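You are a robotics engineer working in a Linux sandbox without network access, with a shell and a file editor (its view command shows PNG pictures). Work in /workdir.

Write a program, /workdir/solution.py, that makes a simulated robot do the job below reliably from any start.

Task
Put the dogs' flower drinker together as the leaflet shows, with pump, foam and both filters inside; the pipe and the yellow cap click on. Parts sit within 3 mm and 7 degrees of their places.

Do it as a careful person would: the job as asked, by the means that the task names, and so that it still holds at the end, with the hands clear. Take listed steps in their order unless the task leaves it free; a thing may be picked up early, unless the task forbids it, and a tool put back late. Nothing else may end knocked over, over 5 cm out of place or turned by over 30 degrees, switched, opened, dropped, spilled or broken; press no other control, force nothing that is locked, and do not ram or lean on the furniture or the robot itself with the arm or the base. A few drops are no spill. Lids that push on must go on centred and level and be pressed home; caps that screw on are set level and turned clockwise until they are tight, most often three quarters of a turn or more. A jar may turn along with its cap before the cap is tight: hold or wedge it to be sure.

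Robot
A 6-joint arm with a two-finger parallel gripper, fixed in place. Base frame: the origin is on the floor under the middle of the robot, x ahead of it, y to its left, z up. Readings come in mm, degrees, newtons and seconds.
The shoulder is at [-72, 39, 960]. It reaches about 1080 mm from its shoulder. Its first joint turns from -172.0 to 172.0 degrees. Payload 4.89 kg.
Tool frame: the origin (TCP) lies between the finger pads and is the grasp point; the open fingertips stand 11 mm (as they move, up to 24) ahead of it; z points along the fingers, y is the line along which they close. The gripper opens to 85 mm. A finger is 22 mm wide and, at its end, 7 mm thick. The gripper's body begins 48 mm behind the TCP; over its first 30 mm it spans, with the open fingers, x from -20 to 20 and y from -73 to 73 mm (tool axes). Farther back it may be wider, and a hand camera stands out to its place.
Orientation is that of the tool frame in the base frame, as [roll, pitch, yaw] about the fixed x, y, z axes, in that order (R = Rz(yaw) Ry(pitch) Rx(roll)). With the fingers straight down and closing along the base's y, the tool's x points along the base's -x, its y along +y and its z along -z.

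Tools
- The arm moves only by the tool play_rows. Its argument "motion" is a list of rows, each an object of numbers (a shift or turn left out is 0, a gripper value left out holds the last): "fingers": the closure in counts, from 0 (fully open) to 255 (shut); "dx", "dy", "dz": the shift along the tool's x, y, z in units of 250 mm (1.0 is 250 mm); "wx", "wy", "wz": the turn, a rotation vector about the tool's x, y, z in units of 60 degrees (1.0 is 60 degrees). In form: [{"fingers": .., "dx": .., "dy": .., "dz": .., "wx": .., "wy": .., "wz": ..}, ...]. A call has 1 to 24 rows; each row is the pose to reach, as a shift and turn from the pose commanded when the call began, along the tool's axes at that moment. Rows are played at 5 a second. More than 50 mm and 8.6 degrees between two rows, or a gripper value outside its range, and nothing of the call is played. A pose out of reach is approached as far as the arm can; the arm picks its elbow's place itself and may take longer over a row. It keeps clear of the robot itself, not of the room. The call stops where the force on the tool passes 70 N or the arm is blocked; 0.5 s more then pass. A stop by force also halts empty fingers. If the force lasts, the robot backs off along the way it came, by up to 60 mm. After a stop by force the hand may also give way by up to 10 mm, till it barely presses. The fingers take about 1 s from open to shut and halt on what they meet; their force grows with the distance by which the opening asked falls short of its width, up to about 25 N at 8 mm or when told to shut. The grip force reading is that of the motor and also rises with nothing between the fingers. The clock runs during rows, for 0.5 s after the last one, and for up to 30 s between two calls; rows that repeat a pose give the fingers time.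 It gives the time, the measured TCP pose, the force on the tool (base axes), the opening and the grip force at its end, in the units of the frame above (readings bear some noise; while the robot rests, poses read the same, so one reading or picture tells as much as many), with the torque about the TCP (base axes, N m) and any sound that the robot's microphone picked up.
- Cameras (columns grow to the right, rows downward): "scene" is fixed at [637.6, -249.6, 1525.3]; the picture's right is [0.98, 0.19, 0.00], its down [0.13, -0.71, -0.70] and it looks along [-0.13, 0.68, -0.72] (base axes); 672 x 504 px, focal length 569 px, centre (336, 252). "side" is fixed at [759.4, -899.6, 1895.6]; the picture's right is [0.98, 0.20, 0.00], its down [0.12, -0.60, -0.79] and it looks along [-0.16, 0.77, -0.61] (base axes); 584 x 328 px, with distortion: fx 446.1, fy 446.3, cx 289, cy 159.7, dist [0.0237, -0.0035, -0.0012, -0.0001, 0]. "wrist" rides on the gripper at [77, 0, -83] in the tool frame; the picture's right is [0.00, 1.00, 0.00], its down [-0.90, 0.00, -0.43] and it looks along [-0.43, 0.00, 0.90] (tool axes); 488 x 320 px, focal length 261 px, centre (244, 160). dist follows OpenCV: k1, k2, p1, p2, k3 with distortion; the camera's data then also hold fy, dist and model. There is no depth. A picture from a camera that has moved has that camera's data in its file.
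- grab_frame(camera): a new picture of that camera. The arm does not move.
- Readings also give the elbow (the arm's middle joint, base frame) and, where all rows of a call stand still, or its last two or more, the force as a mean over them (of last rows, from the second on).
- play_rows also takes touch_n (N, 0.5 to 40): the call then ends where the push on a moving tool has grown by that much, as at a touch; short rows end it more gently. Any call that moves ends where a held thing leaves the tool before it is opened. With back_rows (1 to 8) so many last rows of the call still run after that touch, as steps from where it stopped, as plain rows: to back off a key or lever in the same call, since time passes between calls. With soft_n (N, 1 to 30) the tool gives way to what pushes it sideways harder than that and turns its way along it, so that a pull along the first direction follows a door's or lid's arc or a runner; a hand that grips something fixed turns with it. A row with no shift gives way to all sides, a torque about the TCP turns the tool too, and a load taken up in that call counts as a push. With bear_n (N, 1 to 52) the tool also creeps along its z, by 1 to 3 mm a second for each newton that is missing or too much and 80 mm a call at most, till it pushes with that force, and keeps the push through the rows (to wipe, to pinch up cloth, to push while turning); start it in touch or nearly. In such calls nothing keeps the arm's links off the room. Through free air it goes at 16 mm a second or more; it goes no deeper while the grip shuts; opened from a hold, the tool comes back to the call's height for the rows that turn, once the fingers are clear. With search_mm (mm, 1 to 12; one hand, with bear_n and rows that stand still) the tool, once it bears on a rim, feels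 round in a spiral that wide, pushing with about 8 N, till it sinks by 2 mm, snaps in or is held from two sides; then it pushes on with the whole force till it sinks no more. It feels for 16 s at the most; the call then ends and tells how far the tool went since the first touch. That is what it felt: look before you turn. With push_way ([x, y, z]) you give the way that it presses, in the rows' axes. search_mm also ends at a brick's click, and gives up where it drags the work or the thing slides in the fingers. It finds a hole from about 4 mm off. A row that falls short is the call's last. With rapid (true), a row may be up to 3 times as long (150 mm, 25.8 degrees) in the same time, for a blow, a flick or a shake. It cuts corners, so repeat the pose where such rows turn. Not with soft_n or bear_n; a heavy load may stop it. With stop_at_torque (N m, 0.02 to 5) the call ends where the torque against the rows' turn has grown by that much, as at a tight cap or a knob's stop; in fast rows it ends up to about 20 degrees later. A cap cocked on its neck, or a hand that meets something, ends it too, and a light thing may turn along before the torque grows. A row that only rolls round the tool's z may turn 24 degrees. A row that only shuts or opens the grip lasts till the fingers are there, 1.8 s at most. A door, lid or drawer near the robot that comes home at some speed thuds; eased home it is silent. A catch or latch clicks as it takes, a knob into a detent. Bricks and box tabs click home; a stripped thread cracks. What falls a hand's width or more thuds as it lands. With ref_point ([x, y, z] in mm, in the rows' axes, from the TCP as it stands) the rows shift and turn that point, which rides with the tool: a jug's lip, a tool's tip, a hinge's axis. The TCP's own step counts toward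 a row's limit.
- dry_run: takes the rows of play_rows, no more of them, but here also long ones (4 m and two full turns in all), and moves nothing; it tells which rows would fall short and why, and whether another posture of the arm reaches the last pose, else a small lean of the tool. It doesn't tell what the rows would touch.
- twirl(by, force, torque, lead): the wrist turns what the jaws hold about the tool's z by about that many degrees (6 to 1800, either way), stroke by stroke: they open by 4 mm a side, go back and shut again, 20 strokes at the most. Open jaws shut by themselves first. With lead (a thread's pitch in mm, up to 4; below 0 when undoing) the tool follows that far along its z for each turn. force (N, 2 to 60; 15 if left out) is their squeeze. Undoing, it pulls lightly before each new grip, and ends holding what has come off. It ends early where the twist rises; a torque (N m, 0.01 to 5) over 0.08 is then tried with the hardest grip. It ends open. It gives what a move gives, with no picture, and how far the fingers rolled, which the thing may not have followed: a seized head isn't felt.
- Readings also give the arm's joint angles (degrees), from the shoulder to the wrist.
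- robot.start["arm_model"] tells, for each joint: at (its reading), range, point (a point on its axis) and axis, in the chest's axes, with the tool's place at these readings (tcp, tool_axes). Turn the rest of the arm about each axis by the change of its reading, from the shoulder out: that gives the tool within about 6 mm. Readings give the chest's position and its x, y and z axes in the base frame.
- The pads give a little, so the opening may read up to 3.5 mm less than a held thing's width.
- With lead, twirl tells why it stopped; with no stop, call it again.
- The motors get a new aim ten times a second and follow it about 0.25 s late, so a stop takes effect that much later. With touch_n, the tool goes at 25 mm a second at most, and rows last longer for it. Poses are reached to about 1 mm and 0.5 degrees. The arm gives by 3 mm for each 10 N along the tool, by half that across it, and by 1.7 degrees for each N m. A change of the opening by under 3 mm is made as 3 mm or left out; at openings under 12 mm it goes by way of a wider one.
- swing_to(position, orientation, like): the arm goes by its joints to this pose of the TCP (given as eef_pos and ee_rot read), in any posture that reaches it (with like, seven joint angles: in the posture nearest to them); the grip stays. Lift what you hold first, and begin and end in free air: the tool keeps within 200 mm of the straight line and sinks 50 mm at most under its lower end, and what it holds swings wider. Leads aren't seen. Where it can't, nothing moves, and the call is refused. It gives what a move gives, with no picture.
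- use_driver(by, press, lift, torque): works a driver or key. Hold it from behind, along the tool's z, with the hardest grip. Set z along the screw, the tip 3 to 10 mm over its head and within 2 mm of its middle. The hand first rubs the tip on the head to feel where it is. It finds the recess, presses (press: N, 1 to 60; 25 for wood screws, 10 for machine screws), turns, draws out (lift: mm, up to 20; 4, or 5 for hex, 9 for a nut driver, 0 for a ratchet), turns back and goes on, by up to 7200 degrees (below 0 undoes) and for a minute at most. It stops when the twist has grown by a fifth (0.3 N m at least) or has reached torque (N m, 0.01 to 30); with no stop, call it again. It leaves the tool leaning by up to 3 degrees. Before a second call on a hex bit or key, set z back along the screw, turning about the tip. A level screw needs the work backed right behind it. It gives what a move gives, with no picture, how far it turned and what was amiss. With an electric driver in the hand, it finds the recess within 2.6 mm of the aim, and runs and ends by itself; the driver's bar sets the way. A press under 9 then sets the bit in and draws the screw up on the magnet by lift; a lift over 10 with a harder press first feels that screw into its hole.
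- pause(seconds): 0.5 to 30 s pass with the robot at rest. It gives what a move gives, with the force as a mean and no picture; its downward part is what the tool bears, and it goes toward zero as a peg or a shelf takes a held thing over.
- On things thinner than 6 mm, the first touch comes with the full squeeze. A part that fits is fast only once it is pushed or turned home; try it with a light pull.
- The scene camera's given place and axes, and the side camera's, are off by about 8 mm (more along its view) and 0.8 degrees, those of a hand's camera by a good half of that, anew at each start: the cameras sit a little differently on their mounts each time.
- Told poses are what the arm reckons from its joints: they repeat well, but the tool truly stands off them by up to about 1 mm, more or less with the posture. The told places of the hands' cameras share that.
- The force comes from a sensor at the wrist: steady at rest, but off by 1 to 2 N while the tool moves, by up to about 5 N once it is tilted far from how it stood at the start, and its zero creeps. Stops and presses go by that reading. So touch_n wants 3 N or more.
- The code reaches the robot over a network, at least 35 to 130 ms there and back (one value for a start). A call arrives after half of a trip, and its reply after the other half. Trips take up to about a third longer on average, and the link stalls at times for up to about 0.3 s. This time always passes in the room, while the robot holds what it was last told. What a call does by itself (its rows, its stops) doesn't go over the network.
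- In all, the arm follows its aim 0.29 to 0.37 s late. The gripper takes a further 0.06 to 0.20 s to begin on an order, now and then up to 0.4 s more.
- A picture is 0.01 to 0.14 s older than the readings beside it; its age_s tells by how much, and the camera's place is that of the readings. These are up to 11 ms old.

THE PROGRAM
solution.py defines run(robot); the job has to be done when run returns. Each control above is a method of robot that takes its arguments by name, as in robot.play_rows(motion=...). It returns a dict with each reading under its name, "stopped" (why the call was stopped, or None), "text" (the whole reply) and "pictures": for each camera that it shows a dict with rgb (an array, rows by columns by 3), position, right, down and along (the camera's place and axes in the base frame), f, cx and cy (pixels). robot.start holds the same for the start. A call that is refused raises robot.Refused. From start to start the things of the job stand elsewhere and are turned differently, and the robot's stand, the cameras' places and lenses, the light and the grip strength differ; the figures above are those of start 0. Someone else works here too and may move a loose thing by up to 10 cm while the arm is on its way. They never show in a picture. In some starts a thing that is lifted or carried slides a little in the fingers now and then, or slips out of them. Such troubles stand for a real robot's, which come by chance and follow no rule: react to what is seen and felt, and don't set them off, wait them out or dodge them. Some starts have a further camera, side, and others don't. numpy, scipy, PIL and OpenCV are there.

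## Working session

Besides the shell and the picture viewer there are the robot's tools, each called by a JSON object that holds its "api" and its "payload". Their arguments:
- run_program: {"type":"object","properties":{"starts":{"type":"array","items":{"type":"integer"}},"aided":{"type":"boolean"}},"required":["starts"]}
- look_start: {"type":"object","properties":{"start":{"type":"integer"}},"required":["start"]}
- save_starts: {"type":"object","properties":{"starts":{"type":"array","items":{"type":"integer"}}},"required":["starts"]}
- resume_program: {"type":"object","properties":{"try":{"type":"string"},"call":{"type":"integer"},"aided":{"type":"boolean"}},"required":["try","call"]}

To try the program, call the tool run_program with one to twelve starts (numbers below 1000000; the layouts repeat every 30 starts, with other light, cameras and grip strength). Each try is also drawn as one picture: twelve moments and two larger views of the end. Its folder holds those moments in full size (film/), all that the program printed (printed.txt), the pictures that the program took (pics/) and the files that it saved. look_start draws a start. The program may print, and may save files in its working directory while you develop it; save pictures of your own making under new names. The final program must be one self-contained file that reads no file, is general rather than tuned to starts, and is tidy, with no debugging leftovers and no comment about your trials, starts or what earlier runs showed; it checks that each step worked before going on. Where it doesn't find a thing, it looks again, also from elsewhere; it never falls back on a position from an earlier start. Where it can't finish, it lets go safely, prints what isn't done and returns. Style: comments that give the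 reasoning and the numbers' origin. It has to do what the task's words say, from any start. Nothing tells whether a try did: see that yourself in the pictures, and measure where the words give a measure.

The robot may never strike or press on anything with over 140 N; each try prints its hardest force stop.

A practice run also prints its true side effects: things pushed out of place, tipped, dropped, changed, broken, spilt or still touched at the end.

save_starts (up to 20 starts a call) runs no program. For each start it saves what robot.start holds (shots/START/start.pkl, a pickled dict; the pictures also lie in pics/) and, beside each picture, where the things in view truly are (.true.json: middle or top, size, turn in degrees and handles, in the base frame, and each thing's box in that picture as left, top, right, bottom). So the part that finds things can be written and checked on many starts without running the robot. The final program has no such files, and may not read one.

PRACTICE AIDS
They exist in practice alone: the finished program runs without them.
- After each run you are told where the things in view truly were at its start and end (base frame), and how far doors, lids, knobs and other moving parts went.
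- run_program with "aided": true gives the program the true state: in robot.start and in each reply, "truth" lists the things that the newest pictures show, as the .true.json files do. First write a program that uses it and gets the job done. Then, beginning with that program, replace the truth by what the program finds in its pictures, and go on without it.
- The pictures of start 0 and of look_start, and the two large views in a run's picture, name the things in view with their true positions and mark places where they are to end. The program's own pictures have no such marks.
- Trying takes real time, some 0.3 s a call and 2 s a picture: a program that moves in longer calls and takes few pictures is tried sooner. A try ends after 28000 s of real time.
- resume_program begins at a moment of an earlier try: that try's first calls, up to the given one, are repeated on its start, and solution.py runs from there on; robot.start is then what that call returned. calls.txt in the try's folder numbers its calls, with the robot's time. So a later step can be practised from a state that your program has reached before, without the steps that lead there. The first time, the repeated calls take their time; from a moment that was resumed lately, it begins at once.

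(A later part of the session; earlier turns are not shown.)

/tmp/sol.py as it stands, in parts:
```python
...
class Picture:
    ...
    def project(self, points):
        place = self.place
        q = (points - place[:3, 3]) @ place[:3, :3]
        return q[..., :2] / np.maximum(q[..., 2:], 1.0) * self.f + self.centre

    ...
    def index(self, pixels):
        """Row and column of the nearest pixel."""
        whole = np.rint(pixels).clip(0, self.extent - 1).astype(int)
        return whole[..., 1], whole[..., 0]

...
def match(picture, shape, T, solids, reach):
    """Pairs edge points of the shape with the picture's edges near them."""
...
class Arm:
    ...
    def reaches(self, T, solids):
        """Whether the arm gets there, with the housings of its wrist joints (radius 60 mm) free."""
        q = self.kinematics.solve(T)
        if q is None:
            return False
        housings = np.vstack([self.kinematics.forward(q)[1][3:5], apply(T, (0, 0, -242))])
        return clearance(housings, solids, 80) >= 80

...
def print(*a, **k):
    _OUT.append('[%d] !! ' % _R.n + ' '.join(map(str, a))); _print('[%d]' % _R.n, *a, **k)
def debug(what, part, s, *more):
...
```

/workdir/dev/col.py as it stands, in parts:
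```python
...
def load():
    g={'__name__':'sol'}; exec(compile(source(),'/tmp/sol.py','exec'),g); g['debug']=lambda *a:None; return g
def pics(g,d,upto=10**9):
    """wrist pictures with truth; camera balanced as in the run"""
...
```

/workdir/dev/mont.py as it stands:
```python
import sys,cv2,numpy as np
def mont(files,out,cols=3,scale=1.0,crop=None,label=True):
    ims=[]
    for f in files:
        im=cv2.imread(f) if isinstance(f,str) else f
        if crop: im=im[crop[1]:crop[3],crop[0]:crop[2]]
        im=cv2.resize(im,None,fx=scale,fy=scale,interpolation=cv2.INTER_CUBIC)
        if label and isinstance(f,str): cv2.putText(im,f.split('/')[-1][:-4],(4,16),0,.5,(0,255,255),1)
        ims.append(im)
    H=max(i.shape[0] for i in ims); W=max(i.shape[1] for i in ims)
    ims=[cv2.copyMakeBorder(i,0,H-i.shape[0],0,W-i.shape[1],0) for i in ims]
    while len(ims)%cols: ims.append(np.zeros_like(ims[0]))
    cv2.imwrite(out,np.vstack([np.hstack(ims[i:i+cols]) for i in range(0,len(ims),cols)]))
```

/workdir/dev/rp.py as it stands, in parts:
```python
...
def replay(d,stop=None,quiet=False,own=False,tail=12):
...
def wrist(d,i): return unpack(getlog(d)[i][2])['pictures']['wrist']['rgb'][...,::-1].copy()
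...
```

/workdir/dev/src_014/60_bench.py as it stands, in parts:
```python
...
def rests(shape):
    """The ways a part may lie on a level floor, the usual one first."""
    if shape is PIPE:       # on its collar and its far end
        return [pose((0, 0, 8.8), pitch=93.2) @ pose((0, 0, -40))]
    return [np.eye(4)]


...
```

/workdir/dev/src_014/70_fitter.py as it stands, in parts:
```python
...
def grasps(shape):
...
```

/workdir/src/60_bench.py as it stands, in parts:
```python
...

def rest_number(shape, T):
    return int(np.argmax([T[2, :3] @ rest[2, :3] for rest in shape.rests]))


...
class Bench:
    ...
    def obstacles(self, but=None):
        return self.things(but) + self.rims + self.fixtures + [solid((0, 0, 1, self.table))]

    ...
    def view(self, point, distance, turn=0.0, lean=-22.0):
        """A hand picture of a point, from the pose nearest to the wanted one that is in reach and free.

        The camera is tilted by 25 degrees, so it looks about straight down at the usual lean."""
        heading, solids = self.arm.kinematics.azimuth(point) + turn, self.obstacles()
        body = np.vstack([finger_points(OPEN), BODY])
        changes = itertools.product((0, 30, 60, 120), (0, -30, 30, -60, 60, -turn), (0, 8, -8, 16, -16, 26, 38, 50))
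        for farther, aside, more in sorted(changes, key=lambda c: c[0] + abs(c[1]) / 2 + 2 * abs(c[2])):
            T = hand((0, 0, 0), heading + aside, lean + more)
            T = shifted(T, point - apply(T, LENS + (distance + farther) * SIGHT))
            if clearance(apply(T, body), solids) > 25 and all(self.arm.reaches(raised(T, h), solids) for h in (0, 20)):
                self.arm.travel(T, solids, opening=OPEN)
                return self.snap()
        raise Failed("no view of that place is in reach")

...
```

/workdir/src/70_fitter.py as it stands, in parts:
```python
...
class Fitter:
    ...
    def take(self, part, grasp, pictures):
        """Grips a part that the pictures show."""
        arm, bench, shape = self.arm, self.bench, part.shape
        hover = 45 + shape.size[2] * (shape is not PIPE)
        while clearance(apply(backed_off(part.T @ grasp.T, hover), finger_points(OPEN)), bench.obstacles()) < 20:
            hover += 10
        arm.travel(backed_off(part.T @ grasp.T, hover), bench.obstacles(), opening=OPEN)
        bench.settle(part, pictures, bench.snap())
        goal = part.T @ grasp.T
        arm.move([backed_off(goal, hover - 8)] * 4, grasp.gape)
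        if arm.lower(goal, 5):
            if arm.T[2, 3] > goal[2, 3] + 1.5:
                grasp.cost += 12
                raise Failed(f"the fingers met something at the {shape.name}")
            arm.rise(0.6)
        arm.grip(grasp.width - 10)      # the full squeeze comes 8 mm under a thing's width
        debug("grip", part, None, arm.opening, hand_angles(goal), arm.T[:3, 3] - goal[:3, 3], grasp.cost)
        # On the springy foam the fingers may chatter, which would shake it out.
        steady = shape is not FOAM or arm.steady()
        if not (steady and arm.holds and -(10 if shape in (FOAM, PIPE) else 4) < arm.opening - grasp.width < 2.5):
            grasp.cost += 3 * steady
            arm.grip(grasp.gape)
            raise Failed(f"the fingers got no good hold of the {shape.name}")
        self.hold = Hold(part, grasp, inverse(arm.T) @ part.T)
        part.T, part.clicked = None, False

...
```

{"api": "run_program", "payload": {"starts": [36,47,258,218,223,71294,49,50], "aided": true}}

```text
start 36: the program ran to its end; ended at 1466 s after 418 calls; force stops 0; side effects: none; picture: runs/032_start36/film.png
truly, at the start (base frame, mm): drinker basin middle [613.0, 483.0, 771.0], turned -37.0 degrees; drinker pump middle [285.0, 622.0, 764.0], turned 67.0 degrees; filter foam middle [358.0, 540.0, 759.0], turned 50.0 degrees; filter pan middle [457.0, 680.0, 760.0], turned 122.0 degrees; charcoal filter middle [641.0, 270.0, 751.0], turned -80.0 degrees; charcoal filter middle [705.0, 219.0, 751.0], turned -53.0 degrees; drinking deck middle [858.0, 307.0, 755.0], turned -53.0 degrees; daisy ring middle [744.0, 143.0, 751.0], turned -115.0 degrees; riser pipe middle [416.0, 569.0, 753.0], turned 126.0 degrees; spout cap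 middle [743.0, 304.0, 752.0], turned -123.0 degrees; drinker parts tray middle [799.0, 261.0, 746.0], turned -53.0 degrees
truly, at the end (base frame, mm): drinker basin middle [613.0, 483.0, 771.0], turned -37.0 degrees; drinker pump middle [607.0, 488.0, 768.0], turned -36.0 degrees; filter foam middle [566.0, 517.0, 763.0], turned -36.0 degrees; filter pan middle [613.0, 484.0, 810.0], turned 143.0 degrees; charcoal filter middle [574.0, 514.0, 806.0], turned 143.0 degrees; charcoal filter middle [705.0, 219.0, 751.0], turned -53.0 degrees; drinking deck middle [858.0, 307.0, 755.0], turned -53.0 degrees; daisy ring middle [744.0, 143.0, 751.0], turned -115.0 degrees; riser pipe middle [613.0, 483.0, 818.0], turned -151.0 degrees; spout cap middle [743.0, 304.0, 752.0], turned -123.0 degrees; drinker parts tray middle [414.0, 654.0, 748.0], turned -45.0 degrees
[125] Trying again: the filter does not sit right.
[165] Trying again: the fingers got no good hold of the filter.
[173] Trying again: the filter has moved.
[179] Trying again: the filter has moved.
[189] Trying again: the fingers got no good hold of the filter.
[201] Trying again: the fingers got no good hold of the filter.
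[209] Trying again: the filter has moved.
[231] Trying again: the fingers got no good hold of the filter.
[295] Trying again: the filter has moved.
[306] Trying again: the filter has moved.
[413] Trying again: the filter has moved.
[419] way[-1], goal, 22), opening)
           ~~~~~~~~~^^^^^^^^^^^^^^^^^^^^^^^^^^^^^^^^^^^^^^^^^^^^^^^^^
  File "solution.py", line 792, in move
    stopped = self.play(poses, opening, **options)
  File "solution.py", line 771, in play
    stopped = self.note(self.robot.play_rows(motion=rows, **options), batch[-1])
                        ~~~~~~~~~~~~~~~~~~~~^^^^^^^^^^^^^^^^^^^^^^^^
  File "solution.py", line 1773, in call
    if type(s.r).__name__ != 'Fake' and (s.n > 520 or time.process_time() > 750): raise RuntimeError('dev budget used up')
                                                                                  ^^^^^^^^^^^^^^^^^^^^^^^^^^^^^^^^^^^^^^^^
RuntimeError: dev budget used up

[419] cpu 763 calls 419

start 47: the program ran to its end; ended at 419 s after 218 calls; force stops 0; side effects: none; picture: runs/032_start47/film.png
truly, at the start (base frame, mm): drinker basin middle [673.0, 375.0, 771.0], turned -8.0 degrees; drinker pump middle [413.0, 596.0, 764.0], turned 36.0 degrees; filter foam middle [430.0, 486.0, 759.0], turned 13.0 degrees; filter pan middle [524.0, 629.0, 760.0], turned -47.0 degrees; charcoal filter middle [742.0, 175.0, 751.0], turned -41.0 degrees; charcoal filter middle [821.0, 155.0, 751.0], turned 32.0 degrees; drinking deck middle [928.0, 244.0, 755.0], turned -41.0 degrees; daisy ring middle [906.0, 105.0, 751.0], turned -41.0 degrees; riser pipe middle [596.0, 530.0, 752.0], turned 119.0 degrees; spout cap middle [858.0, 50.0, 752.0], turned -41.0 degrees; teal t-shirt middle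 [274.0, 835.0, 786.0], its own corners (two of the hem, then the upper outer ends) [[313.0, 734.0, 742.0], [304.0, 770.0, 741.0], [370.0, 794.0, 770.0], [360.0, 785.0, 744.0]], the middle of its top edge [248.0, 891.0, 819.0], 13% lying open; drinker parts tray middle [480.0, 588.0, 748.0], turned -47.0 degrees
truly, at the end (base frame, mm): drinker basin middle [673.0, 375.0, 771.0], turned -8.0 degrees; drinker pump middle [665.0, 376.0, 768.0], turned -8.0 degrees; filter foam middle [616.0, 384.0, 763.0], turned -8.0 degrees; filter pan middle [672.0, 375.0, 810.0], turned -8.0 degrees; charcoal filter middle [722.0, 368.0, 806.0], turned -9.0 degrees; charcoal filter middle [623.0, 383.0, 806.0], turned -8.0 degrees; drinking deck middle [672.0, 375.0, 825.0], turned -8.0 degrees; daisy ring middle [672.0, 375.0, 843.0], turned -54.0 degrees; riser pipe middle [673.0, 375.0, 818.0], turned -164.0 degrees; spout cap middle [673.0, 375.0, 859.0], turned -5.0 degrees; drinker leaflet middle [904.0, 588.0, 873.0], turned -42.0 degrees; drinker parts tray middle [879.0, 188.0, 746.0], turned -41.0 degrees; drinker parts tray middle [480.0, 588.0, 748.0], turned -47.0 degrees
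[218] The drinker is put together.
[218] cpu 47 calls 218

start 258: the program ran to its end; ended at 506 s after 245 calls; force stops 0; side effects: none; picture: runs/032_start258/film.png
truly, at the start (base frame, mm): drinker basin middle [729.0, 406.0, 771.0], turned 65.0 degrees; drinker pump middle [328.0, 550.0, 764.0], turned 129.0 degrees; filter foam middle [426.0, 506.0, 759.0], turned -41.0 degrees; filter pan middle [512.0, 629.0, 760.0], turned -41.0 degrees; charcoal filter middle [758.0, 182.0, 751.0], turned -43.0 degrees; charcoal filter middle [840.0, 190.0, 751.0], turned 40.0 degrees; drinking deck middle [947.0, 245.0, 755.0], turned -43.0 degrees; daisy ring middle [920.0, 106.0, 751.0], turned -43.0 degrees; riser pipe middle [421.0, 586.0, 753.0], turned -31.0 degrees; spout cap middle [778.0, 242.0, 752.0], turned -65.0 degrees; drinker parts tray middle [896.0, 190.0, 746.0], turned -43.0 degrees
truly, at the end (base frame, mm): drinker basin middle [729.0, 406.0, 771.0], turned 65.0 degrees; drinker pump middle [726.0, 399.0, 768.0], turned 66.0 degrees; filter foam middle [705.0, 354.0, 763.0], turned -115.0 degrees; filter pan middle [730.0, 407.0, 810.0], turned -115.0 degrees; charcoal filter middle [751.0, 452.0, 806.0], turned 65.0 degrees; charcoal filter middle [708.0, 361.0, 806.0], turned 64.0 degrees; drinking deck middle [730.0, 407.0, 825.0], turned -116.0 degrees; daisy ring middle [730.0, 406.0, 843.0], turned -24.0 degrees; riser pipe middle [730.0, 406.0, 818.0], turned -167.0 degrees; spout cap middle [730.0, 406.0, 859.0], turned 11.0 degrees; drinker leaflet middle [832.0, 655.0, 873.0], turned -46.0 degrees; drinker parts tray middle [896.0, 190.0, 746.0], turned -43.0 degrees; drinker parts tray middle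 [473.0, 584.0, 748.0], turned -41.0 degrees
[206] Trying again: the daisy does not sit right.
[245] The drinker is put together.
[245] cpu 50 calls 245

start 218: the program ran to its end; ended at 398 s after 209 calls; force stops 0; side effects: none; picture: runs/032_start218/film.png
truly, at the start (base frame, mm): drinker basin middle [567.0, 489.0, 771.0], turned -170.0 degrees; drinker pump middle [295.0, 683.0, 764.0], turned 85.0 degrees; filter foam middle [316.0, 596.0, 759.0], turned 46.0 degrees; filter pan middle [410.0, 778.0, 760.0], turned 145.0 degrees; charcoal filter middle [703.0, 303.0, 751.0], turned 169.0 degrees; charcoal filter middle [663.0, 227.0, 751.0], turned 64.0 degrees; drinking deck middle [824.0, 350.0, 755.0], turned -43.0 degrees; daisy ring middle [787.0, 212.0, 751.0], turned -26.0 degrees; riser pipe middle [429.0, 583.0, 753.0], turned -141.0 degrees; spout cap middle [637.0, 333.0, 752.0], turned -131.0 degrees; drinker parts tray middle [379.0, 708.0, 748.0], turned -34.0 degrees; drinker parts tray middle [772.0, 296.0, 746.0], turned -43.0 degrees
truly, at the end (base frame, mm): drinker basin middle [567.0, 489.0, 771.0], turned -170.0 degrees; drinker pump middle [575.0, 490.0, 768.0], turned -170.0 degrees; filter foam middle [623.0, 499.0, 763.0], turned 10.0 degrees; filter pan middle [566.0, 489.0, 810.0], turned -170.0 degrees; charcoal filter middle [517.0, 481.0, 806.0], turned -170.0 degrees; charcoal filter middle [615.0, 497.0, 806.0], turned 10.0 degrees; drinking deck middle [567.0, 490.0, 825.0], turned 10.0 degrees; daisy ring middle [567.0, 489.0, 843.0], turned 10.0 degrees; riser pipe middle [567.0, 489.0, 818.0], turned -162.0 degrees; spout cap middle [567.0, 489.0, 859.0], turned -65.0 degrees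; drinker leaflet middle [799.0, 725.0, 873.0], turned -49.0 degrees; drinker parts tray middle [772.0, 296.0, 746.0], turned -43.0 degrees; drinker parts tray middle [379.0, 708.0, 748.0], turned -34.0 degrees
[209] The drinker is put together.
[209] cpu 44 calls 209

start 223: the program ran to its end; ended at 661 s after 314 calls; force stops 0; side effects: none; picture: runs/032_start223/film.png
truly, at the start (base frame, mm): drinker basin middle [713.0, 460.0, 771.0], turned 36.0 degrees; drinker pump middle [355.0, 634.0, 764.0], turned -9.0 degrees; filter foam middle [441.0, 512.0, 759.0], turned -23.0 degrees; filter pan middle [498.0, 720.0, 760.0], turned 21.0 degrees; charcoal filter middle [857.0, 117.0, 751.0], turned -56.0 degrees; charcoal filter middle [786.0, 221.0, 751.0], turned -81.0 degrees; drinking deck middle [924.0, 318.0, 755.0], turned -43.0 degrees; daisy ring middle [896.0, 179.0, 751.0], turned -43.0 degrees; riser pipe middle [616.0, 623.0, 753.0], turned -155.0 degrees; spout cap middle [824.0, 278.0, 752.0], turned 10.0 degrees
truly, at the end (base frame, mm): drinker basin middle [709.0, 458.0, 771.0], turned 39.0 degrees; drinker pump middle [702.0, 453.0, 768.0], turned 39.0 degrees; filter foam middle [665.0, 423.0, 763.0], turned 39.0 degrees; filter pan middle [709.0, 458.0, 810.0], turned 39.0 degrees; charcoal filter middle [669.0, 427.0, 806.0], turned 38.0 degrees; charcoal filter middle [777.0, 292.0, 764.0], turned 50.0 degrees; drinking deck middle [925.0, 318.0, 755.0], turned -43.0 degrees; daisy ring middle [897.0, 179.0, 751.0], turned -43.0 degrees; riser pipe middle [709.0, 458.0, 818.0], turned -119.0 degrees; spout cap middle [824.0, 278.0, 752.0], turned 10.0 degrees; drinker parts tray middle [873.0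, 264.0, 746.0], turned -43.0 degrees; drinker leaflet middle [896.0, 698.0, 873.0], turned -50.0 degrees
[124] Trying again: a move was stopped in row 10: the held thing left the tool; the commanded pose is now the measured one.
[161] Trying again: a move was stopped in row 15: the held thing left the tool; the commanded pose is now the measured one.
[314] Giving up: the filter could not be fitted. Not fitted: filter, deck, daisy, cap.
[314] cpu 144 calls 314

start 71294: the program ran to its end; ended at 453 s after 237 calls; force stops 0; side effects: none; picture: runs/032_start71294/film.png
truly, at the start (base frame, mm): drinker basin middle [590.0, 353.0, 771.0], turned 44.0 degrees; drinker pump middle [355.0, 462.0, 764.0], turned 138.0 degrees; filter foam middle [288.0, 536.0, 759.0], turned 134.0 degrees; filter pan middle [423.0, 653.0, 760.0], turned -48.0 degrees; charcoal filter middle [651.0, 203.0, 751.0], turned -27.0 degrees; charcoal filter middle [697.0, 141.0, 751.0], turned -40.0 degrees; drinking deck middle [826.0, 262.0, 755.0], turned -40.0 degrees; daisy ring middle [808.0, 121.0, 751.0], turned -40.0 degrees; riser pipe middle [388.0, 517.0, 753.0], turned -17.0 degrees; spout cap middle [772.0, 74.0, 752.0], turned 178.0 degrees
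truly, at the end (base frame, mm): drinker basin middle [590.0, 353.0, 771.0], turned 44.0 degrees; drinker pump middle [585.0, 347.0, 768.0], turned 43.0 degrees; filter foam middle [549.0, 313.0, 763.0], turned 44.0 degrees; filter pan middle [591.0, 353.0, 810.0], turned -137.0 degrees; charcoal filter middle [627.0, 387.0, 806.0], turned 44.0 degrees; charcoal filter middle [554.0, 319.0, 806.0], turned 45.0 degrees; drinking deck middle [591.0, 353.0, 825.0], turned 43.0 degrees; daisy ring middle [591.0, 353.0, 843.0], turned -47.0 degrees; riser pipe middle [591.0, 353.0, 818.0], turned -128.0 degrees; spout cap middle [591.0, 353.0, 859.0], turned -160.0 degrees; drinker parts tray middle [779.0, 204.0, 746.0], turned -40.0 degrees; drinker leaflet middle [848.0, 585.0, 873.0], turned -56.0 degrees; drinker parts tray middle [379.0, 613.0, 748.0], turned -48.0 degrees
[98] Trying again: the pan did not go home.
[118] Trying again: the pan did not go home.
[237] The drinker is put together.
[237] cpu 64 calls 237

start 49: the program ran to its end; ended at 408 s after 214 calls; force stops 0; side effects: none; picture: runs/032_start49/film.png
truly, at the start (base frame, mm): drinker basin middle [530.0, 384.0, 771.0], turned -24.0 degrees; drinker pump middle [171.0, 531.0, 764.0], turned -44.0 degrees; filter foam middle [253.0, 444.0, 759.0], turned -134.0 degrees; filter pan middle [331.0, 584.0, 760.0], turned -44.0 degrees; charcoal filter middle [563.0, 162.0, 751.0], turned -53.0 degrees; charcoal filter middle [622.0, 109.0, 751.0], turned -107.0 degrees; drinking deck middle [760.0, 193.0, 755.0], turned -53.0 degrees; daisy ring middle [710.0, 60.0, 751.0], turned -53.0 degrees; riser pipe middle [355.0, 429.0, 753.0], turned -136.0 degrees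; spout cap middle [652.0, 16.0, 752.0], turned -53.0 degrees; drinker parts tray middle [289.0, 541.0, 748.0], turned -44.0 degrees
truly, at the end (base frame, mm): drinker basin middle [530.0, 384.0, 771.0], turned -24.0 degrees; drinker pump middle [523.0, 388.0, 768.0], turned -24.0 degrees; filter foam middle [478.0, 407.0, 763.0], turned 156.0 degrees; filter pan middle [530.0, 384.0, 810.0], turned -24.0 degrees; charcoal filter middle [576.0, 365.0, 806.0], turned -23.0 degrees; charcoal filter middle [483.0, 404.0, 806.0], turned 157.0 degrees; drinking deck middle [530.0, 385.0, 825.0], turned -24.0 degrees; daisy ring middle [530.0, 385.0, 843.0], turned -24.0 degrees; riser pipe middle [530.0, 384.0, 818.0], turned -155.0 degrees; spout cap middle [530.0, 384.0, 859.0], turned -17.0 degrees; drinker leaflet middle [754.0, 554.0, 873.0], turned -40.0 degrees; drinker parts tray middle [700.0, 147.0, 746.0], turned -53.0 degrees; drinker parts tray middle [289.0, 541.0, 748.0], turned -44.0 degrees
[214] The drinker is put together.
[214] cpu 52 calls 214

start 50: the program ran to its end; ended at 419 s after 217 calls; force stops 0; side effects: none; picture: runs/032_start50/film.png
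truly, at the start (base frame, mm): drinker basin middle [642.0, 358.0, 771.0], turned -175.0 degrees; drinker pump middle [281.0, 489.0, 764.0], turned -43.0 degrees; filter foam middle [349.0, 426.0, 759.0], turned -43.0 degrees; filter pan middle [417.0, 537.0, 760.0], turned 146.0 degrees; charcoal filter middle [774.0, 125.0, 751.0], turned -141.0 degrees; charcoal filter middle [693.0, 114.0, 751.0], turned -60.0 degrees; drinking deck middle [896.0, 158.0, 755.0], turned -53.0 degrees; daisy ring middle [844.0, 26.0, 751.0], turned -53.0 degrees; riser pipe middle [377.0, 381.0, 753.0], turned 13.0 degrees; spout cap middle [734.0, 73.0, 752.0], turned -132.0 degrees; drinker parts tray middle [399.0, 502.0, 748.0], turned -43.0 degrees; teal t-shirt middle [203.0, 764.0, 786.0], its own corners (two of the hem, then the upper outer ends) [[243.0, 664.0, 742.0], [233.0, 700.0, 741.0], [300.0, 724.0, 770.0], [289.0, 714.0, 744.0]], the middle of its top edge [177.0, 820.0, 819.0], 13% lying open
truly, at the end (base frame, mm): drinker basin middle [642.0, 358.0, 771.0], turned -175.0 degrees; drinker pump middle [650.0, 359.0, 768.0], turned -173.0 degrees; filter foam middle [700.0, 364.0, 763.0], turned 6.0 degrees; filter pan middle [642.0, 357.0, 810.0], turned -175.0 degrees; charcoal filter middle [691.0, 362.0, 806.0], turned -174.0 degrees; charcoal filter middle [592.0, 353.0, 806.0], turned 5.0 degrees; drinking deck middle [642.0, 357.0, 825.0], turned 5.0 degrees; daisy ring middle [642.0, 357.0, 843.0], turned -42.0 degrees; riser pipe middle [642.0, 358.0, 818.0], turned -164.0 degrees; spout cap middle [642.0, 357.0, 859.0], turned -99.0 degrees; drinker leaflet middle [830.0, 540.0, 873.0], turned -48.0 degrees; drinker parts tray middle [399.0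, 502.0, 748.0], turned -43.0 degrees; drinker parts tray middle [835.0, 113.0, 746.0], turned -53.0 degrees
[27] Trying again: the fingers got no good hold of the foam.
[217] The drinker is put together.
[217] cpu 38 calls 217
```

```bash
cd /workdir; grep -nE "^\[(1[0-7][0-9])\]" runs/032_start36/debug.txt | grep -v refresh | cut -d: -f2- | cut -c1-170 | head -40
```

```text
[100] down pan [ 0.2  0.1 -0.7  0.1 -1.5  0.2] -0.6  True
[105] seated pan m0.97 s0.97 c1.21 v0.85 at [614.2 484.3 810.2] err [1.2 0.3 0.2] tilt 0/1 [-0.4  1.  -0.2  0.5  0.4  0.1]
[107] close filter m1.00 s1.00 c1.26 v1.00 at [642.4 270.7 750.3] err [ 1.4  0.7 -0.7] tilt 0/3
[109] settle filter m0.97 s0.97 c1.34 v1.00 at [642.4 270.6 750.1] err [ 1.4  0.6 -0.9] tilt 0/5 free 0.99 [ 0.6  0.  -0.8  0.1 -5.1 -0. ] False
[112] grip filter 50.0 [100.3 -15.1  -0.1] [ 0.  -0.1  0.5] 18
[116] held slid filter m0.55 s0.86 c0.63 v0.83 at [573.6 515.2 885.3] err [ 1.6  0.2 -0.7] tilt 5/0 [ 0.9  1.1 -0.2  0.  -0.   0. ] firm 0.86
[116] follow pan m0.53 s0.97 c1.16 v0.41 at [614.9 484.2 810.4] err [1.9 0.2 0.4] tilt 0/0 [ 0.3  1.2  0.   0.  -0.  -0.1]
[118] down filter [-0.1  0.3  0.8  0.  -0.2 -0. ] 0.8  True
[125] follow pan m0.92 s0.92 c1.02 v0.89 at [614.5 484.3 810.4] err [1.5 0.3 0.4] tilt 0/0 [-0.3 -0.2  0.   0.  -0.   0.1]
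[125] rival filter m0.64 s0.93 c0.69 v1.00 at [575.7 514.5 808. ] err [1.7 0.5 2. ] tilt 0/2 [ 1.2  1.   1.1  0.3 -1.7 -0. ]
[125] seated filter m0.28 s0.90 c0.31 v1.00 at [575.5 513.3 806.9] err [ 1.5 -0.7  0.9] tilt 0/1 [ 1.5 -0.1  0.  -0.1  0.6 -0. ]
[125] !! Trying again: the filter does not sit right.
[127] close filter
[129] search filter m0.88 s0.94 c1.37 v1.00 at [559.5 517.4 829.7] err [-14.5   3.4  23.7] tilt 0/88
[131] examine above filter m0.56 s0.67 c1.23 v0.98 at [517.7 519.7 824.5] err [-56.3   5.7  18.5] tilt 0/88
[133] examine filter m0.51 s0.68 c0.93 v1.00 at [524.4 546.  780.4] err [-49.6  32.  -25.6] tilt 0/77
[133] search filter m0.66 s0.85 c1.39 v1.00 at [549.5 563.9 790.1] err [-24.5  49.9 -15.9] tilt 0/96
[135] examine above filter m0.42 s0.51 c1.00 v1.00 at [575.  599.6 798.2] err [ 1.  85.6 -7.8] tilt 0/89
[137] search filter m0.75 s0.89 c1.27 v1.00 at [512.5 488.8 868.6] err [-61.5 -25.2  62.6] tilt 0/72
[139] examine above filter m0.57 s0.69 c1.06 v1.00 at [513.6 513.4 883.2] err [-60.4  -0.6  77.2] tilt 0/85
[141] examine filter
[141] search filter m0.71 s0.83 c1.41 v0.98 at [519.3 539.1 773.4] err [-54.7  25.1 -32.6] tilt 0/72
[143] examine above filter m0.40 s0.84 c0.70 v1.00 at [489.7 507.6 777.8] err [-84.3  -6.4 -28.2] tilt 0/89
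[145] search filter m0.86 s0.86 c1.14 v0.75 at [573.  516.3 809.2] err [-1.   2.3  3.2] tilt 0/10
[147] examine above filter
[147] search filter m0.49 s0.78 c0.69 v1.00 at [550.2 592.8 768.9] err [-23.8  78.8 -37.1] tilt 0/111
[149] examine above filter m0.71 s0.87 c0.96 v1.00 at [577.8 611.7 772.4] err [  3.8  97.7 -33.6] tilt 0/87
[151] examine filter m0.32 s0.43 c0.93 v1.00 at [582.8 608.3 763.6] err [  8.8  94.3 -42.4] tilt 0/103
[153] search filter m0.69 s0.73 c1.17 v0.78 at [895.  260.5 763.6] err [190.   41.5  12.6] tilt 0/92
[155] examine above filter m0.52 s0.79 c1.37 v0.99 at [907.8 251.4 773.3] err [202.8  32.4  22.3] tilt 0/71
[157] examine filter m0.56 s0.73 c1.04 v0.94 at [903.4 246.  768.8] err [198.4  27.   17.8] tilt 0/71
[157] follow pan m0.00 s0.00 c0.00 v0.00 at [614.5 484.3 810.4] err [1.5 0.3 0.4] tilt 0/0 [ 0. -0.  0.  0.  0.  0.]
[161] settle filter m0.33 s0.64 c0.52 v1.00 at [903.4 247.2 768.9] err [198.4  28.2  17.9] tilt 0/71 free 0.61 [  0.   -2.    0.4 -18.8  -0.    1.1] False
[164] grip filter 4.7 [-123.6  -43.    26.2] [-0.   0.2 -0.4] 55.0
[165] !! Trying again: the fingers got no good hold of the filter.
[170] close filter m0.79 s0.79 c1.35 v0.94 at [912.3 250.4 769.3] err [207.3  31.4  18.3] tilt 0/76
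[173] settle filter m0.09 s0.43 c0.22 v1.00 at [908.3 250.1 772.1] err [203.3  31.1  21.1] tilt 0/76 free 0.59 [ -0.    1.8   0.2 -13.9  -0.   -0.3] False
[173] !! Trying again: the filter has moved.
[176] close filter m0.86 s0.86 c1.43 v0.94 at [910.  248.3 769.3] err [205.   29.3  18.3] tilt 0/77
[179] settle filter m0.10 s0.44 c0.22 v1.00 at [908.3 249.1 770. ] err [203.3  30.1  19. ] tilt 0/77 free 0.67 [  0.   -0.2   0.2 -13.4  -0.    0.6] False
```

```bash
cd /workdir && grep -E "^\[(1[1-9][0-9]|2[0-2][0-9])\]" runs/032_start223/debug.txt | grep -v refresh | cut -c1-185 | head -60
```

```text
[114] seated pan m0.98 s0.98 c1.29 v0.93 at [707.5 457.6 810.4] err [-1.5 -0.4  0.4] tilt 0/0 [ 0.1  0.2  0.2  0.2 -0.1 -0.2]
[116] close filter m0.95 s0.95 c1.43 v1.00 at [855.6 117.2 751.2] err [-1.4  0.2  0.2] tilt 0/2
[118] settle filter m0.90 s0.90 c1.43 v1.00 at [855.  117.8 750.7] err [-2.   0.8 -0.3] tilt 0/0 free 0.83 [ 0.  -0.  -1.  -0.2 -0.1  0. ] True
[121] grip filter 49.9 [-55.7  -0.    0. ] [ 0.3 -0.6  1.5] 8
[124] >> stopped in row 10: the held thing left the tool; the command | None
[124] !! Trying again: a move was stopped in row 10: the held thing left the tool; the commanded pose is now the measured one.
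[129] search filter m0.88 s0.88 c1.43 v1.00 at [742.7 222.6 751.2] err [-2.3 -1.4 -6.8] tilt 26/0
[131] examine above filter m0.88 s0.90 c1.43 v1.00 at [743.9 223.6 758.9] err [-1.1 -0.4  0.9] tilt 26/25
[133] examine filter m0.92 s0.93 c1.43 v1.00 at [743.9 223.7 758.1] err [-1.1 -0.3  0.1] tilt 26/25
[133] follow pan m0.00 s0.00 c0.00 v0.00 at [707.5 457.5 810.2] err [-1.5 -0.5  0.2] tilt 0/0 [-0.  0.  0.  0.  0.  0.]
[135] settle filter m0.91 s0.91 c1.43 v1.00 at [743.7 223.8 758. ] err [-1.3 -0.2 -0. ] tilt 26/25 free 0.87 [-2.9  0.1  7.9  0.7 24.8 -0. ] False
[138] grip filter 49.9 [10.3 24.8 -0.8] [0.2 0.8 0.8] 0
[142] held slid filter m0.88 s0.88 c1.41 v0.80 at [667.7 426.9 885.2] err [-1.3 -0.1  0.2] tilt 0/0 [ 0.   1.2  0.1 -0.1 -0.   0.2] firm 0.88
[142] follow pan m0.69 s1.00 c1.43 v0.52 at [707.5 457.7 810.2] err [-1.5 -0.3  0.2] tilt 0/0 [ 0.2  0.2 -0.  -0.   0.  -0.3]
[144] down filter [-0.5 -0.6  0.5 -0.2 -0.  -0.1] 0.7  True
[151] follow pan m0.92 s0.92 c1.14 v0.88 at [707.7 457.9 810.2] err [-1.3 -0.1  0.2] tilt 0/0 [ 0.3  0.  -0.  -0.  -0.   0.1]
[151] rival filter m0.91 s0.91 c1.39 v1.00 at [668.  427.  810.5] err [-1.   0.   4.5] tilt 0/8 [ 0.8  0.2  3.9 -3.1 -7.6 -0.2]
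[151] seated filter m1.00 s1.00 c1.43 v1.00 at [668.5 426.6 807. ] err [-0.5 -0.4  1. ] tilt 0/1 [ 0.  -0.1  0.3 -0.4  0.3 -0.1]
[153] close filter m0.92 s0.92 c1.43 v1.00 at [783.8 220.6 750.7] err [-2.2 -0.4 -0.3] tilt 0/1
[155] settle filter m0.94 s0.94 c1.43 v1.00 at [784.2 220.5 750.7] err [-1.8 -0.5 -0.3] tilt 0/0 free 0.93 [ 0.1 -0.1 -0.3 -0.5 -0.4  0. ] True
[158] grip filter 49.9 [98.8  0.   0. ] [-0.3  0.3  0.8] 0
[161] >> stopped in row 15: the held thing left the tool; the command | None
[161] !! Trying again: a move was stopped in row 15: the held thing left the tool; the commanded pose is now the measured one.
[165] search filter m0.83 s0.89 c1.43 v1.00 at [744.2 487.2 819. ] err [ -4.8 -10.8 -10. ] tilt 80/18
[167] examine above filter m0.83 s0.93 c1.43 v1.00 at [741.1 495.9 836.3] err [-7.9 -2.1  7.3] tilt 80/91
[169] examine filter m0.70 s0.82 c1.43 v1.00 at [744.4 500.4 826.8] err [-4.6  2.4 -2.2] tilt 80/91
[169] follow pan m0.94 s0.94 c1.10 v0.87 at [707.3 457.6 810.2] err [-1.7 -0.4  0.2] tilt 0/0 [-0.5  0.  -0.   0.   0.  -0.1]
[171] settle filter m0.61 s0.61 c1.43 v0.92 at [744.5 500.7 827. ] err [-4.5  2.7 -2. ] tilt 80/91 free 0.76 [ -7.7   0.    0.   -0.    1.2 -26.1] False
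[174] grip filter 13.9 [57.5 26.1 -1.2] [0.5 0.3 0.8] 50.0
[182] close filter m0.92 s0.92 c1.43 v1.00 at [774.3 292.1 763.6] err [-1.7  0.1 -0.4] tilt 90/90
[184] settle filter m0.84 s0.84 c1.43 v1.00 at [774.8 292.1 763.4] err [-1.2  0.1 -0.6] tilt 90/90 free 0.88 [-1.4  0.   0.   0.  -0.5  0.9] True
[187] grip filter 49.9 [-18.3  -0.   -0. ] [0.1 0.4 0.3] 40.0
[195] close filter m0.94 s0.94 c1.43 v1.00 at [775.  291.5 763.9] err [-2.  -0.5 -0.1] tilt 90/90
[197] settle filter m0.86 s0.86 c1.43 v1.00 at [775.4 291.5 763.4] err [-1.6 -0.5 -0.6] tilt 90/90 free 0.88 [-1.2  0.   0.   0.  -0.5  1. ] True
[200] grip filter 49.9 [-17.7  -0.   -0. ] [-0.1 -0.2 -0.2] 40.0
[209] close filter m0.93 s0.93 c1.43 v1.00 at [774.9 290.6 763.4] err [-2.1 -0.4 -0.6] tilt 90/90
[211] settle filter m0.88 s0.88 c1.43 v1.00 at [775.3 290.6 763.4] err [-1.7 -0.4 -0.6] tilt 90/90 free 0.91 [-1.1  0.   0.   0.  -0.1  1.1] True
[214] grip filter 49.9 [-18.  -0.  -0.] [-0.2 -0.2 -0.1] 40.0
[222] close filter m0.93 s0.93 c1.43 v1.00 at [774.9 291.  763.5] err [-2.1 -0.  -0.5] tilt 90/90
[224] settle filter m0.90 s0.90 c1.43 v1.00 at [775.3 290.4 763.4] err [-1.7 -0.6 -0.6] tilt 90/90 free 0.86 [-1.3  0.   0.   0.  -0.8  1.1] True
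[227] grip filter 49.9 [-18.7  -0.   -0. ] [ 0.4 -0.3 -0.3] 40.0
```

```bash
cd /workdir && grep -E "^\[(8[0-9]|9[0-9]|1[0-3][0-9])\]" runs/032_start71294/debug.txt | grep -v refresh | cut -c1-185 | head -40
```

```text
[81] close pan m0.96 s0.96 c1.25 v0.98 at [423.6 652.8 760.8] err [ 0.6 -0.2  0.8] tilt 0/0
[83] settle pan m0.98 s0.98 c1.29 v1.00 at [423.8 652.2 759.9] err [ 0.8 -0.8 -0.1] tilt 0/0 free 0.91 [-0.1  0.1  0.5  0.3  0.2 -0. ] True
[86] grip pan 30.8 [57.3  0.   0. ] [-0.3 -0.2 -0.4] 0
[89] held slid pan m0.87 s0.98 c1.23 v0.66 at [591.7 351.6 895.3] err [-0.3 -0.4  0.3] tilt 1/0 [-0.4  0.  -1.1 -0.  -0.2 -0.1] firm 0.98
[89] follow basin m0.11 s0.51 c1.28 v0.17 at [590.8 352.4 769.3] err [ 0.8 -0.6 -1.7] tilt 0/0 [ 0.1  0.  -1.1 -0.1  0.   0. ]
[96] refind basin m0.71 s0.71 c1.55 v1.00 at [590.5 352.2 770.4] err [ 0.5 -0.8 -0.6] tilt 0/0
[96] follow basin m0.81 s0.81 c1.74 v0.86 at [590.5 352.2 770.4] err [ 0.5 -0.8 -0.6] tilt 0/0 [-0.2  0.2 -0.   0.   0.  -0.1]
[98] follow basin m0.85 s0.89 c1.89 v0.72 at [591.1 352.4 770.4] err [ 1.1 -0.6 -0.6] tilt 0/0 [ 0.6 -0.3 -0.   0.  -0.   0.1]
[98] !! Trying again: the pan did not go home.
[101] close pan m0.97 s0.97 c1.25 v0.97 at [424.1 652.2 760.8] err [1.1 0.2 0.8] tilt 0/0
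[103] settle pan m0.99 s0.99 c1.30 v1.00 at [423.5 651.4 759.9] err [ 0.5 -0.6 -0.1] tilt 0/0 free 0.85 [-0.   0.   0.2  0.2  0.1 -0. ] True
[106] grip pan 30.8 [57.2  0.   0. ] [-0.3 -0.1  0.3] 0
[109] held slid pan m0.86 s0.97 c1.23 v0.67 at [591.4 352.1 895.6] err [ 0.4 -0.9 -0.4] tilt 0/0 [-0.1 -0.2 -0.7 -0.  -0.2 -0.1] firm 0.97
[109] follow basin m0.11 s0.51 c1.22 v0.17 at [590.6 352.5 770.4] err [ 0.6 -0.5 -0.6] tilt 0/0 [-0.2  0.4 -0.  -0.   0.   0. ]
[116] refind basin m0.69 s0.69 c1.63 v1.00 at [590.6 352.1 770.4] err [ 0.6 -0.9 -0.6] tilt 0/0
[116] follow basin m0.79 s0.79 c1.82 v0.86 at [590.6 352.1 770.4] err [ 0.6 -0.9 -0.6] tilt 0/0 [-0.5  0.2 -0.   0.   0.  -0.1]
[118] follow basin m0.85 s0.88 c1.92 v0.72 at [590.7 352.2 770.4] err [ 0.7 -0.8 -0.6] tilt 0/0 [ 0.2 -0.1 -0.   0.  -0.   0.1]
[118] !! Trying again: the pan did not go home.
[121] close pan m0.93 s0.93 c1.26 v0.97 at [423.3 652.1 760.9] err [0.3 0.1 0.9] tilt 0/0
[123] settle pan m0.99 s0.99 c1.29 v1.00 at [423.  651.7 759.9] err [ 0.  -0.3 -0.1] tilt 0/0 free 0.89 [-0.   0.1  0.6  0.2  0.1 -0. ] True
[126] grip pan 30.8 [56.8  0.   0. ] [ 0.5  0.  -0.1] 0
[129] held slid pan m0.85 s0.95 c1.19 v0.67 at [589.9 351.1 894.9] err [-0.1 -0.9 -0.1] tilt 0/0 [-0.  -0.8 -0.9  0.1 -0.1 -0.1] firm 0.95
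[129] follow basin m0.11 s1.00 c2.30 v0.09 at [590.4 352.1 770.4] err [ 0.4 -0.9 -0.6] tilt 0/0 [-0.3  0.2 -0.  -0.   0.   0. ]
[131] down pan [ 0.   0.  -0.6 -0.   0.   0.2] 0.7  True
[136] seated pan m0.91 s0.91 c1.32 v0.88 at [591.1 352.7 809.9] err [ 0.1 -0.3 -0.1] tilt 0/0 [ 0.6 -0.1  0.  -0.4 -0.2 -0.2]
[138] close filter m0.92 s0.92 c1.43 v1.00 at [697.1 140.7 749.8] err [ 0.1 -0.3 -1.2] tilt 0/0
```

```bash
cd /workdir && export OMP_NUM_THREADS=1 && cat > /tmp/a.py <<'EOF'
import sys; sys.path[:0]=['dev']
from col import *
g=load(); np.set_printoptions(precision=2)
P={i:(p,tr) for i,p,tr in pics(g,'032_start36',160)}
for i in (116,121,123,125,127,129):
    if i not in P: continue
    p,tr=P[i]
    for t in tr:
        if t['name']=='charcoal filter' and t['centre'][2]>760:
            pts=np.array(t['centre'],float)+(0,0,7)+np.array([g['towards'](a)*14 for a in range(0,360,45)]); px=p.project(pts)
            v=np.log(p.soft[p.index(px)]*p.camera.gain+6); print(i,'r-b',np.sort(v[:,0]-v[:,2])[[0,4,7]],'lum',np.sort(np.exp(v[:,1]))[[0,4,7]].round())
ims=[wrist('032_start36',i) for i in (121,123,125,129,157)]+[wrist('032_start223',182)]
mont(ims,'v/a.png',3)
EOF
python3 /tmp/a.py
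```

```text
116 r-b [0.18 0.2  0.24] lum [63. 65. 74.]
121 r-b [0.14 0.15 0.16] lum [69. 70. 72.]
123 r-b [0.16 0.19 0.22] lum [57. 68. 69.]
125 r-b [0.12 0.14 0.16] lum [71. 79. 81.]
127 r-b [0.14 0.18 0.21] lum [63. 68. 69.]
129 r-b [0.14 0.16 0.21] lum [ 66.  69. 101.]
```

View /workdir/v/a.png

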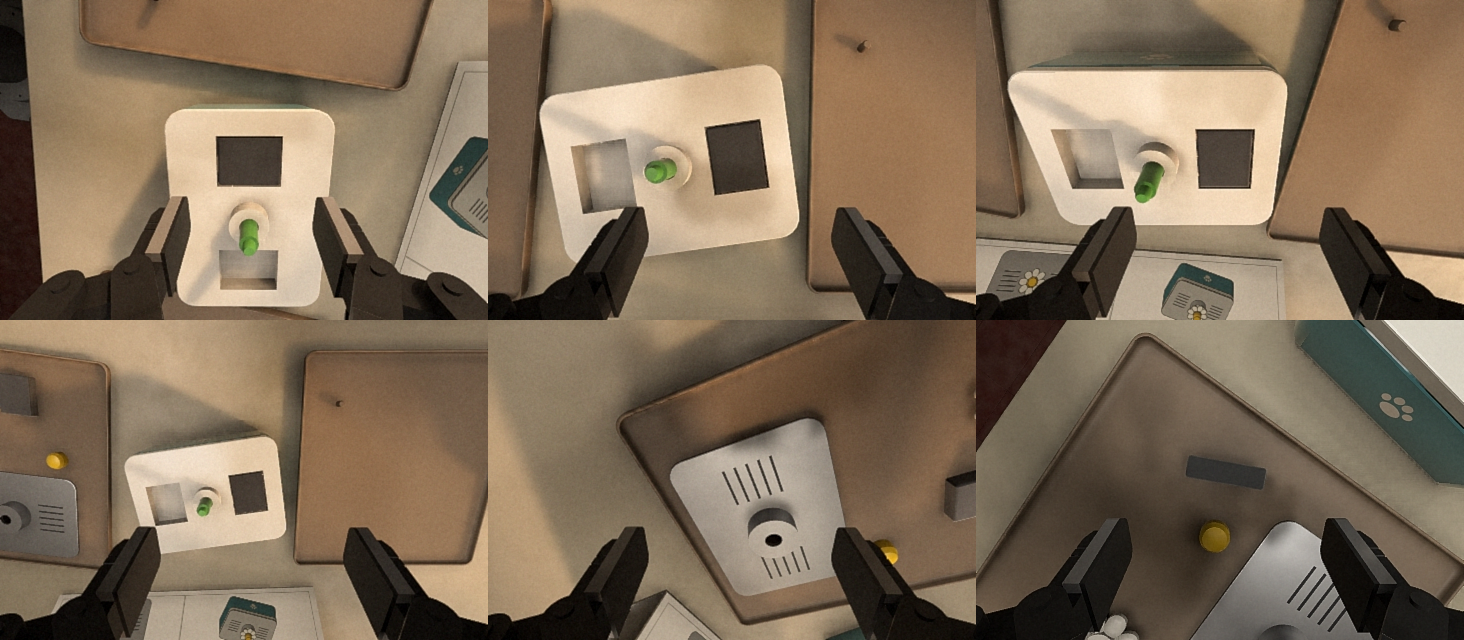

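```bash
cd /workdir && export OMP_NUM_THREADS=1 && cat > /tmp/b.py <<'EOF'
import glob,re,numpy as np,collections
D=collections.defaultdict(list)
for f in sorted(glob.glob('runs/0*/debug.txt')):
    if f[5:8]<'018': continue
    for l in open(f):
        m=re.match(r'\[(\d+)\] examine (\w+) m([\d.]+) s([\d.]+) c([\d.]+) v([\d.]+) at \[(.*?)\] err \[(.*?)\]',l)
        if m: D[m[2],np.linalg.norm(np.array(m[8].split(),float))<14].append(float(m[3]))
for k in sorted(D): print(k,sorted(v for v in D[k] if v>.45 or k[1]))
EOF
python3 /tmp/b.py
cat > /tmp/c.py <<'EOF'
import sys; sys.path[:0]=['dev']
from rp import *
import collections,time
g=replay('032_start223',stop=183,own=True,tail=2)
part=g['part']; b=g['bench']; f=g['fitter']; arm=g['arm']
print(part.T.round(2),g['rest_number'](part.shape,part.T))
solids=b.obstacles(part); C=collections.Counter()
for gr in f.grasps[part.shape]:
    T=part.T@gr.T
    if T[2,2]>-.45 or (part.shape.rests[0]@gr.T)[2,2]>-.45: continue
    room=f.room(T,gr,solids); reach=all(arm.reaches(g['raised'](T,r),solids) for r in (0,100))
    free=g['clearance'](g['apply'](T,g['finger_points'](gr.gape)),[g['solid']((0,0,1,744))])
    print(gr.width,gr.gape,g['hand_angles'](T).round(),'room %.1f floor %.1f'%(room,free),reach,gr.cost) if gr.gape-gr.width<6 else 0
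pickle.dump(dict(parts=[(p.T,p.fitted) for p in b.parts],basin=b.basin,trays=b.trays,rims=b.rims,fixtures=b.fixtures,table=b.table,centre=b.centre),open('/tmp/state223.pkl','wb'))
EOF
python3 /tmp/c.py 2>&1 | tail -50
```

```text
('cap', np.True_) [0.93]
('daisy', np.True_) [0.96, 0.98, 1.0, 1.0]
('deck', np.True_) [0.43, 0.96, 0.96, 0.97, 0.99]
('filter', np.False_) [0.46, 0.47, 0.48, 0.48, 0.49, 0.49, 0.51, 0.52, 0.52, 0.53, 0.55, 0.56, 0.56, 0.56, 0.58, 0.59, 0.61, 0.68, 0.83]
('filter', np.True_) [0.7, 0.82, 0.86, 0.92, 0.92, 0.93]
('foam', np.True_) [0.73, 0.8, 0.83, 0.92, 0.94, 0.95, 0.97, 0.98]
('pan', np.False_) [0.46, 0.46, 0.46, 0.46, 0.46, 0.46, 0.46, 0.46, 0.47, 0.47, 0.47, 0.47, 0.47, 0.47, 0.47, 0.47, 0.48, 0.48, 0.48, 0.48, 0.48, 0.49, 0.49, 0.49, 0.5, 0.5, 0.52]
('pan', np.True_) [0.36, 0.37, 0.37, 0.39, 0.39, 0.39, 0.39, 0.4, 0.4, 0.4, 0.4, 0.4, 0.4, 0.4, 0.4, 0.4, 0.42, 0.42, 0.42, 0.42, 0.42, 0.43, 0.43, 0.43, 0.43, 0.43, 0.43, 0.43, 0.44, 0.44, 0.44, 0.45, 0.45, 0.45, 0.46, 0.46, 0.46, 0.47, 0.47, 0.48, 0.48, 0.49, 0.49, 0.5, 0.51, 0.51, 0.51, 0.52, 0.52, 0.52, 0.53, 0.53, 0.53, 0.53, 0.53, 0.54, 0.54, 0.54, 0.54, 0.54, 0.55, 0.55, 0.55, 0.55, 0.55, 0.56, 0.56, 0.56, 0.57, 0.57, 0.57, 0.57, 0.58, 0.58, 0.58, 0.58, 0.59, 0.59, 0.59, 0.6, 0.94, 0.96, 0.97, 0.97, 0.99, 0.99]
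('pipe', np.True_) [0.81, 0.85, 0.88, 0.93, 0.93, 0.94]
('pump', np.False_) []
('pump', np.True_) [0.39, 0.44, 0.56, 0.82, 0.89, 0.93, 0.96, 0.98]
[124] Trying again: a move was stopped in row 10: the held thing left the tool; the commanded pose is now the measured one.
[161] Trying again: a move was stopped in row 15: the held thing left the tool; the commanded pose is now the measured one.
-> End('end')
[174] grip filter 13.9 [57.5 26.1 -1.2] [0.5 0.3 0.8] 50.0
[182] close filter m0.92 s0.92 c1.43 v1.00 at [774.3 292.1 763.6] err [-1.7  0.1 -0.4] tilt 90/90
[[ -0.   -0.3  -0.9 780.9]
 [ -0.   -0.9   0.3 289.9]
 [ -1.    0.    0.  763.5]
 [  0.    0.    0.    1. ]] 1
50 55.0 [163. -55.   1.] room -25.6 floor 5.6 True 58.888888888888886
50 55.0 [163. -45.   1.] room -13.3 floor 5.8 True 60.0
50 55.0 [162. -35.   1.] room -7.0 floor 6.4 True 58.888888888888886
50 55.0 [163. -55.   1.] room -28.2 floor 8.5 True 68.88888888888889
50 55.0 [163. -45.   1.] room -9.8 floor 9.4 True 70.0
50 55.0 [162. -35.   1.] room -2.9 floor 10.5 True 68.88888888888889
50 55.0 [163. -55.   1.] room -26.8 floor 10.3 True 74.88888888888889
50 55.0 [163. -45.   1.] room -8.4 floor 11.5 True 76.0
50 55.0 [162. -35.   1.] room -0.4 floor 13.0 True 74.88888888888889
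50 55.0 [163. -55.   1.] room -25.0 floor 12.6 True 82.88888888888889
50 55.0 [163. -45.   1.] room -11.2 floor 14.3 True 84.0
50 55.0 [162. -35.   1.] room 2.9 floor 16.3 True 82.88888888888889
50 55.0 [163. -55.   1.] room -22.8 floor 15.5 True 92.88888888888889
50 55.0 [163. -45.   1.] room -13.2 floor 17.9 True 94.0
50 55.0 [162. -35.   1.] room 2.7 floor 20.4 True 92.88888888888889
50 55.0 [-18.  35.  -1.] room -11.3 floor 6.4 True 58.888888888888886
50 55.0 [-17.  45.  -1.] room -13.3 floor 5.8 True 60.0
50 55.0 [-17.  55.  -1.] room -25.6 floor 5.6 True 58.888888888888886
50 55.0 [-18.  35.  -1.] room -10.6 floor 10.5 True 68.88888888888889
50 55.0 [-17.  45.  -1.] room -10.6 floor 9.4 True 70.0
50 55.0 [-17.  55.  -1.] room -28.2 floor 8.5 True 68.88888888888889
50 55.0 [-18.  35.  -1.] room -10.3 floor 13.0 True 74.88888888888889
50 55.0 [-17.  45.  -1.] room -11.0 floor 11.5 True 76.0
50 55.0 [-17.  55.  -1.] room -26.8 floor 10.3 True 74.88888888888889
50 55.0 [-18.  35.  -1.] room -10.8 floor 16.3 True 82.88888888888889
50 55.0 [-17.  45.  -1.] room -11.8 floor 14.3 True 84.0
50 55.0 [-17.  55.  -1.] room -25.0 floor 12.6 True 82.88888888888889
50 55.0 [-18.  35.  -1.] room -11.4 floor 20.4 True 92.88888888888889
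50 55.0 [-17.  45.  -1.] room -13.2 floor 17.9 True 94.0
50 55.0 [-17.  55.  -1.] room -22.8 floor 15.5 True 92.88888888888889
```

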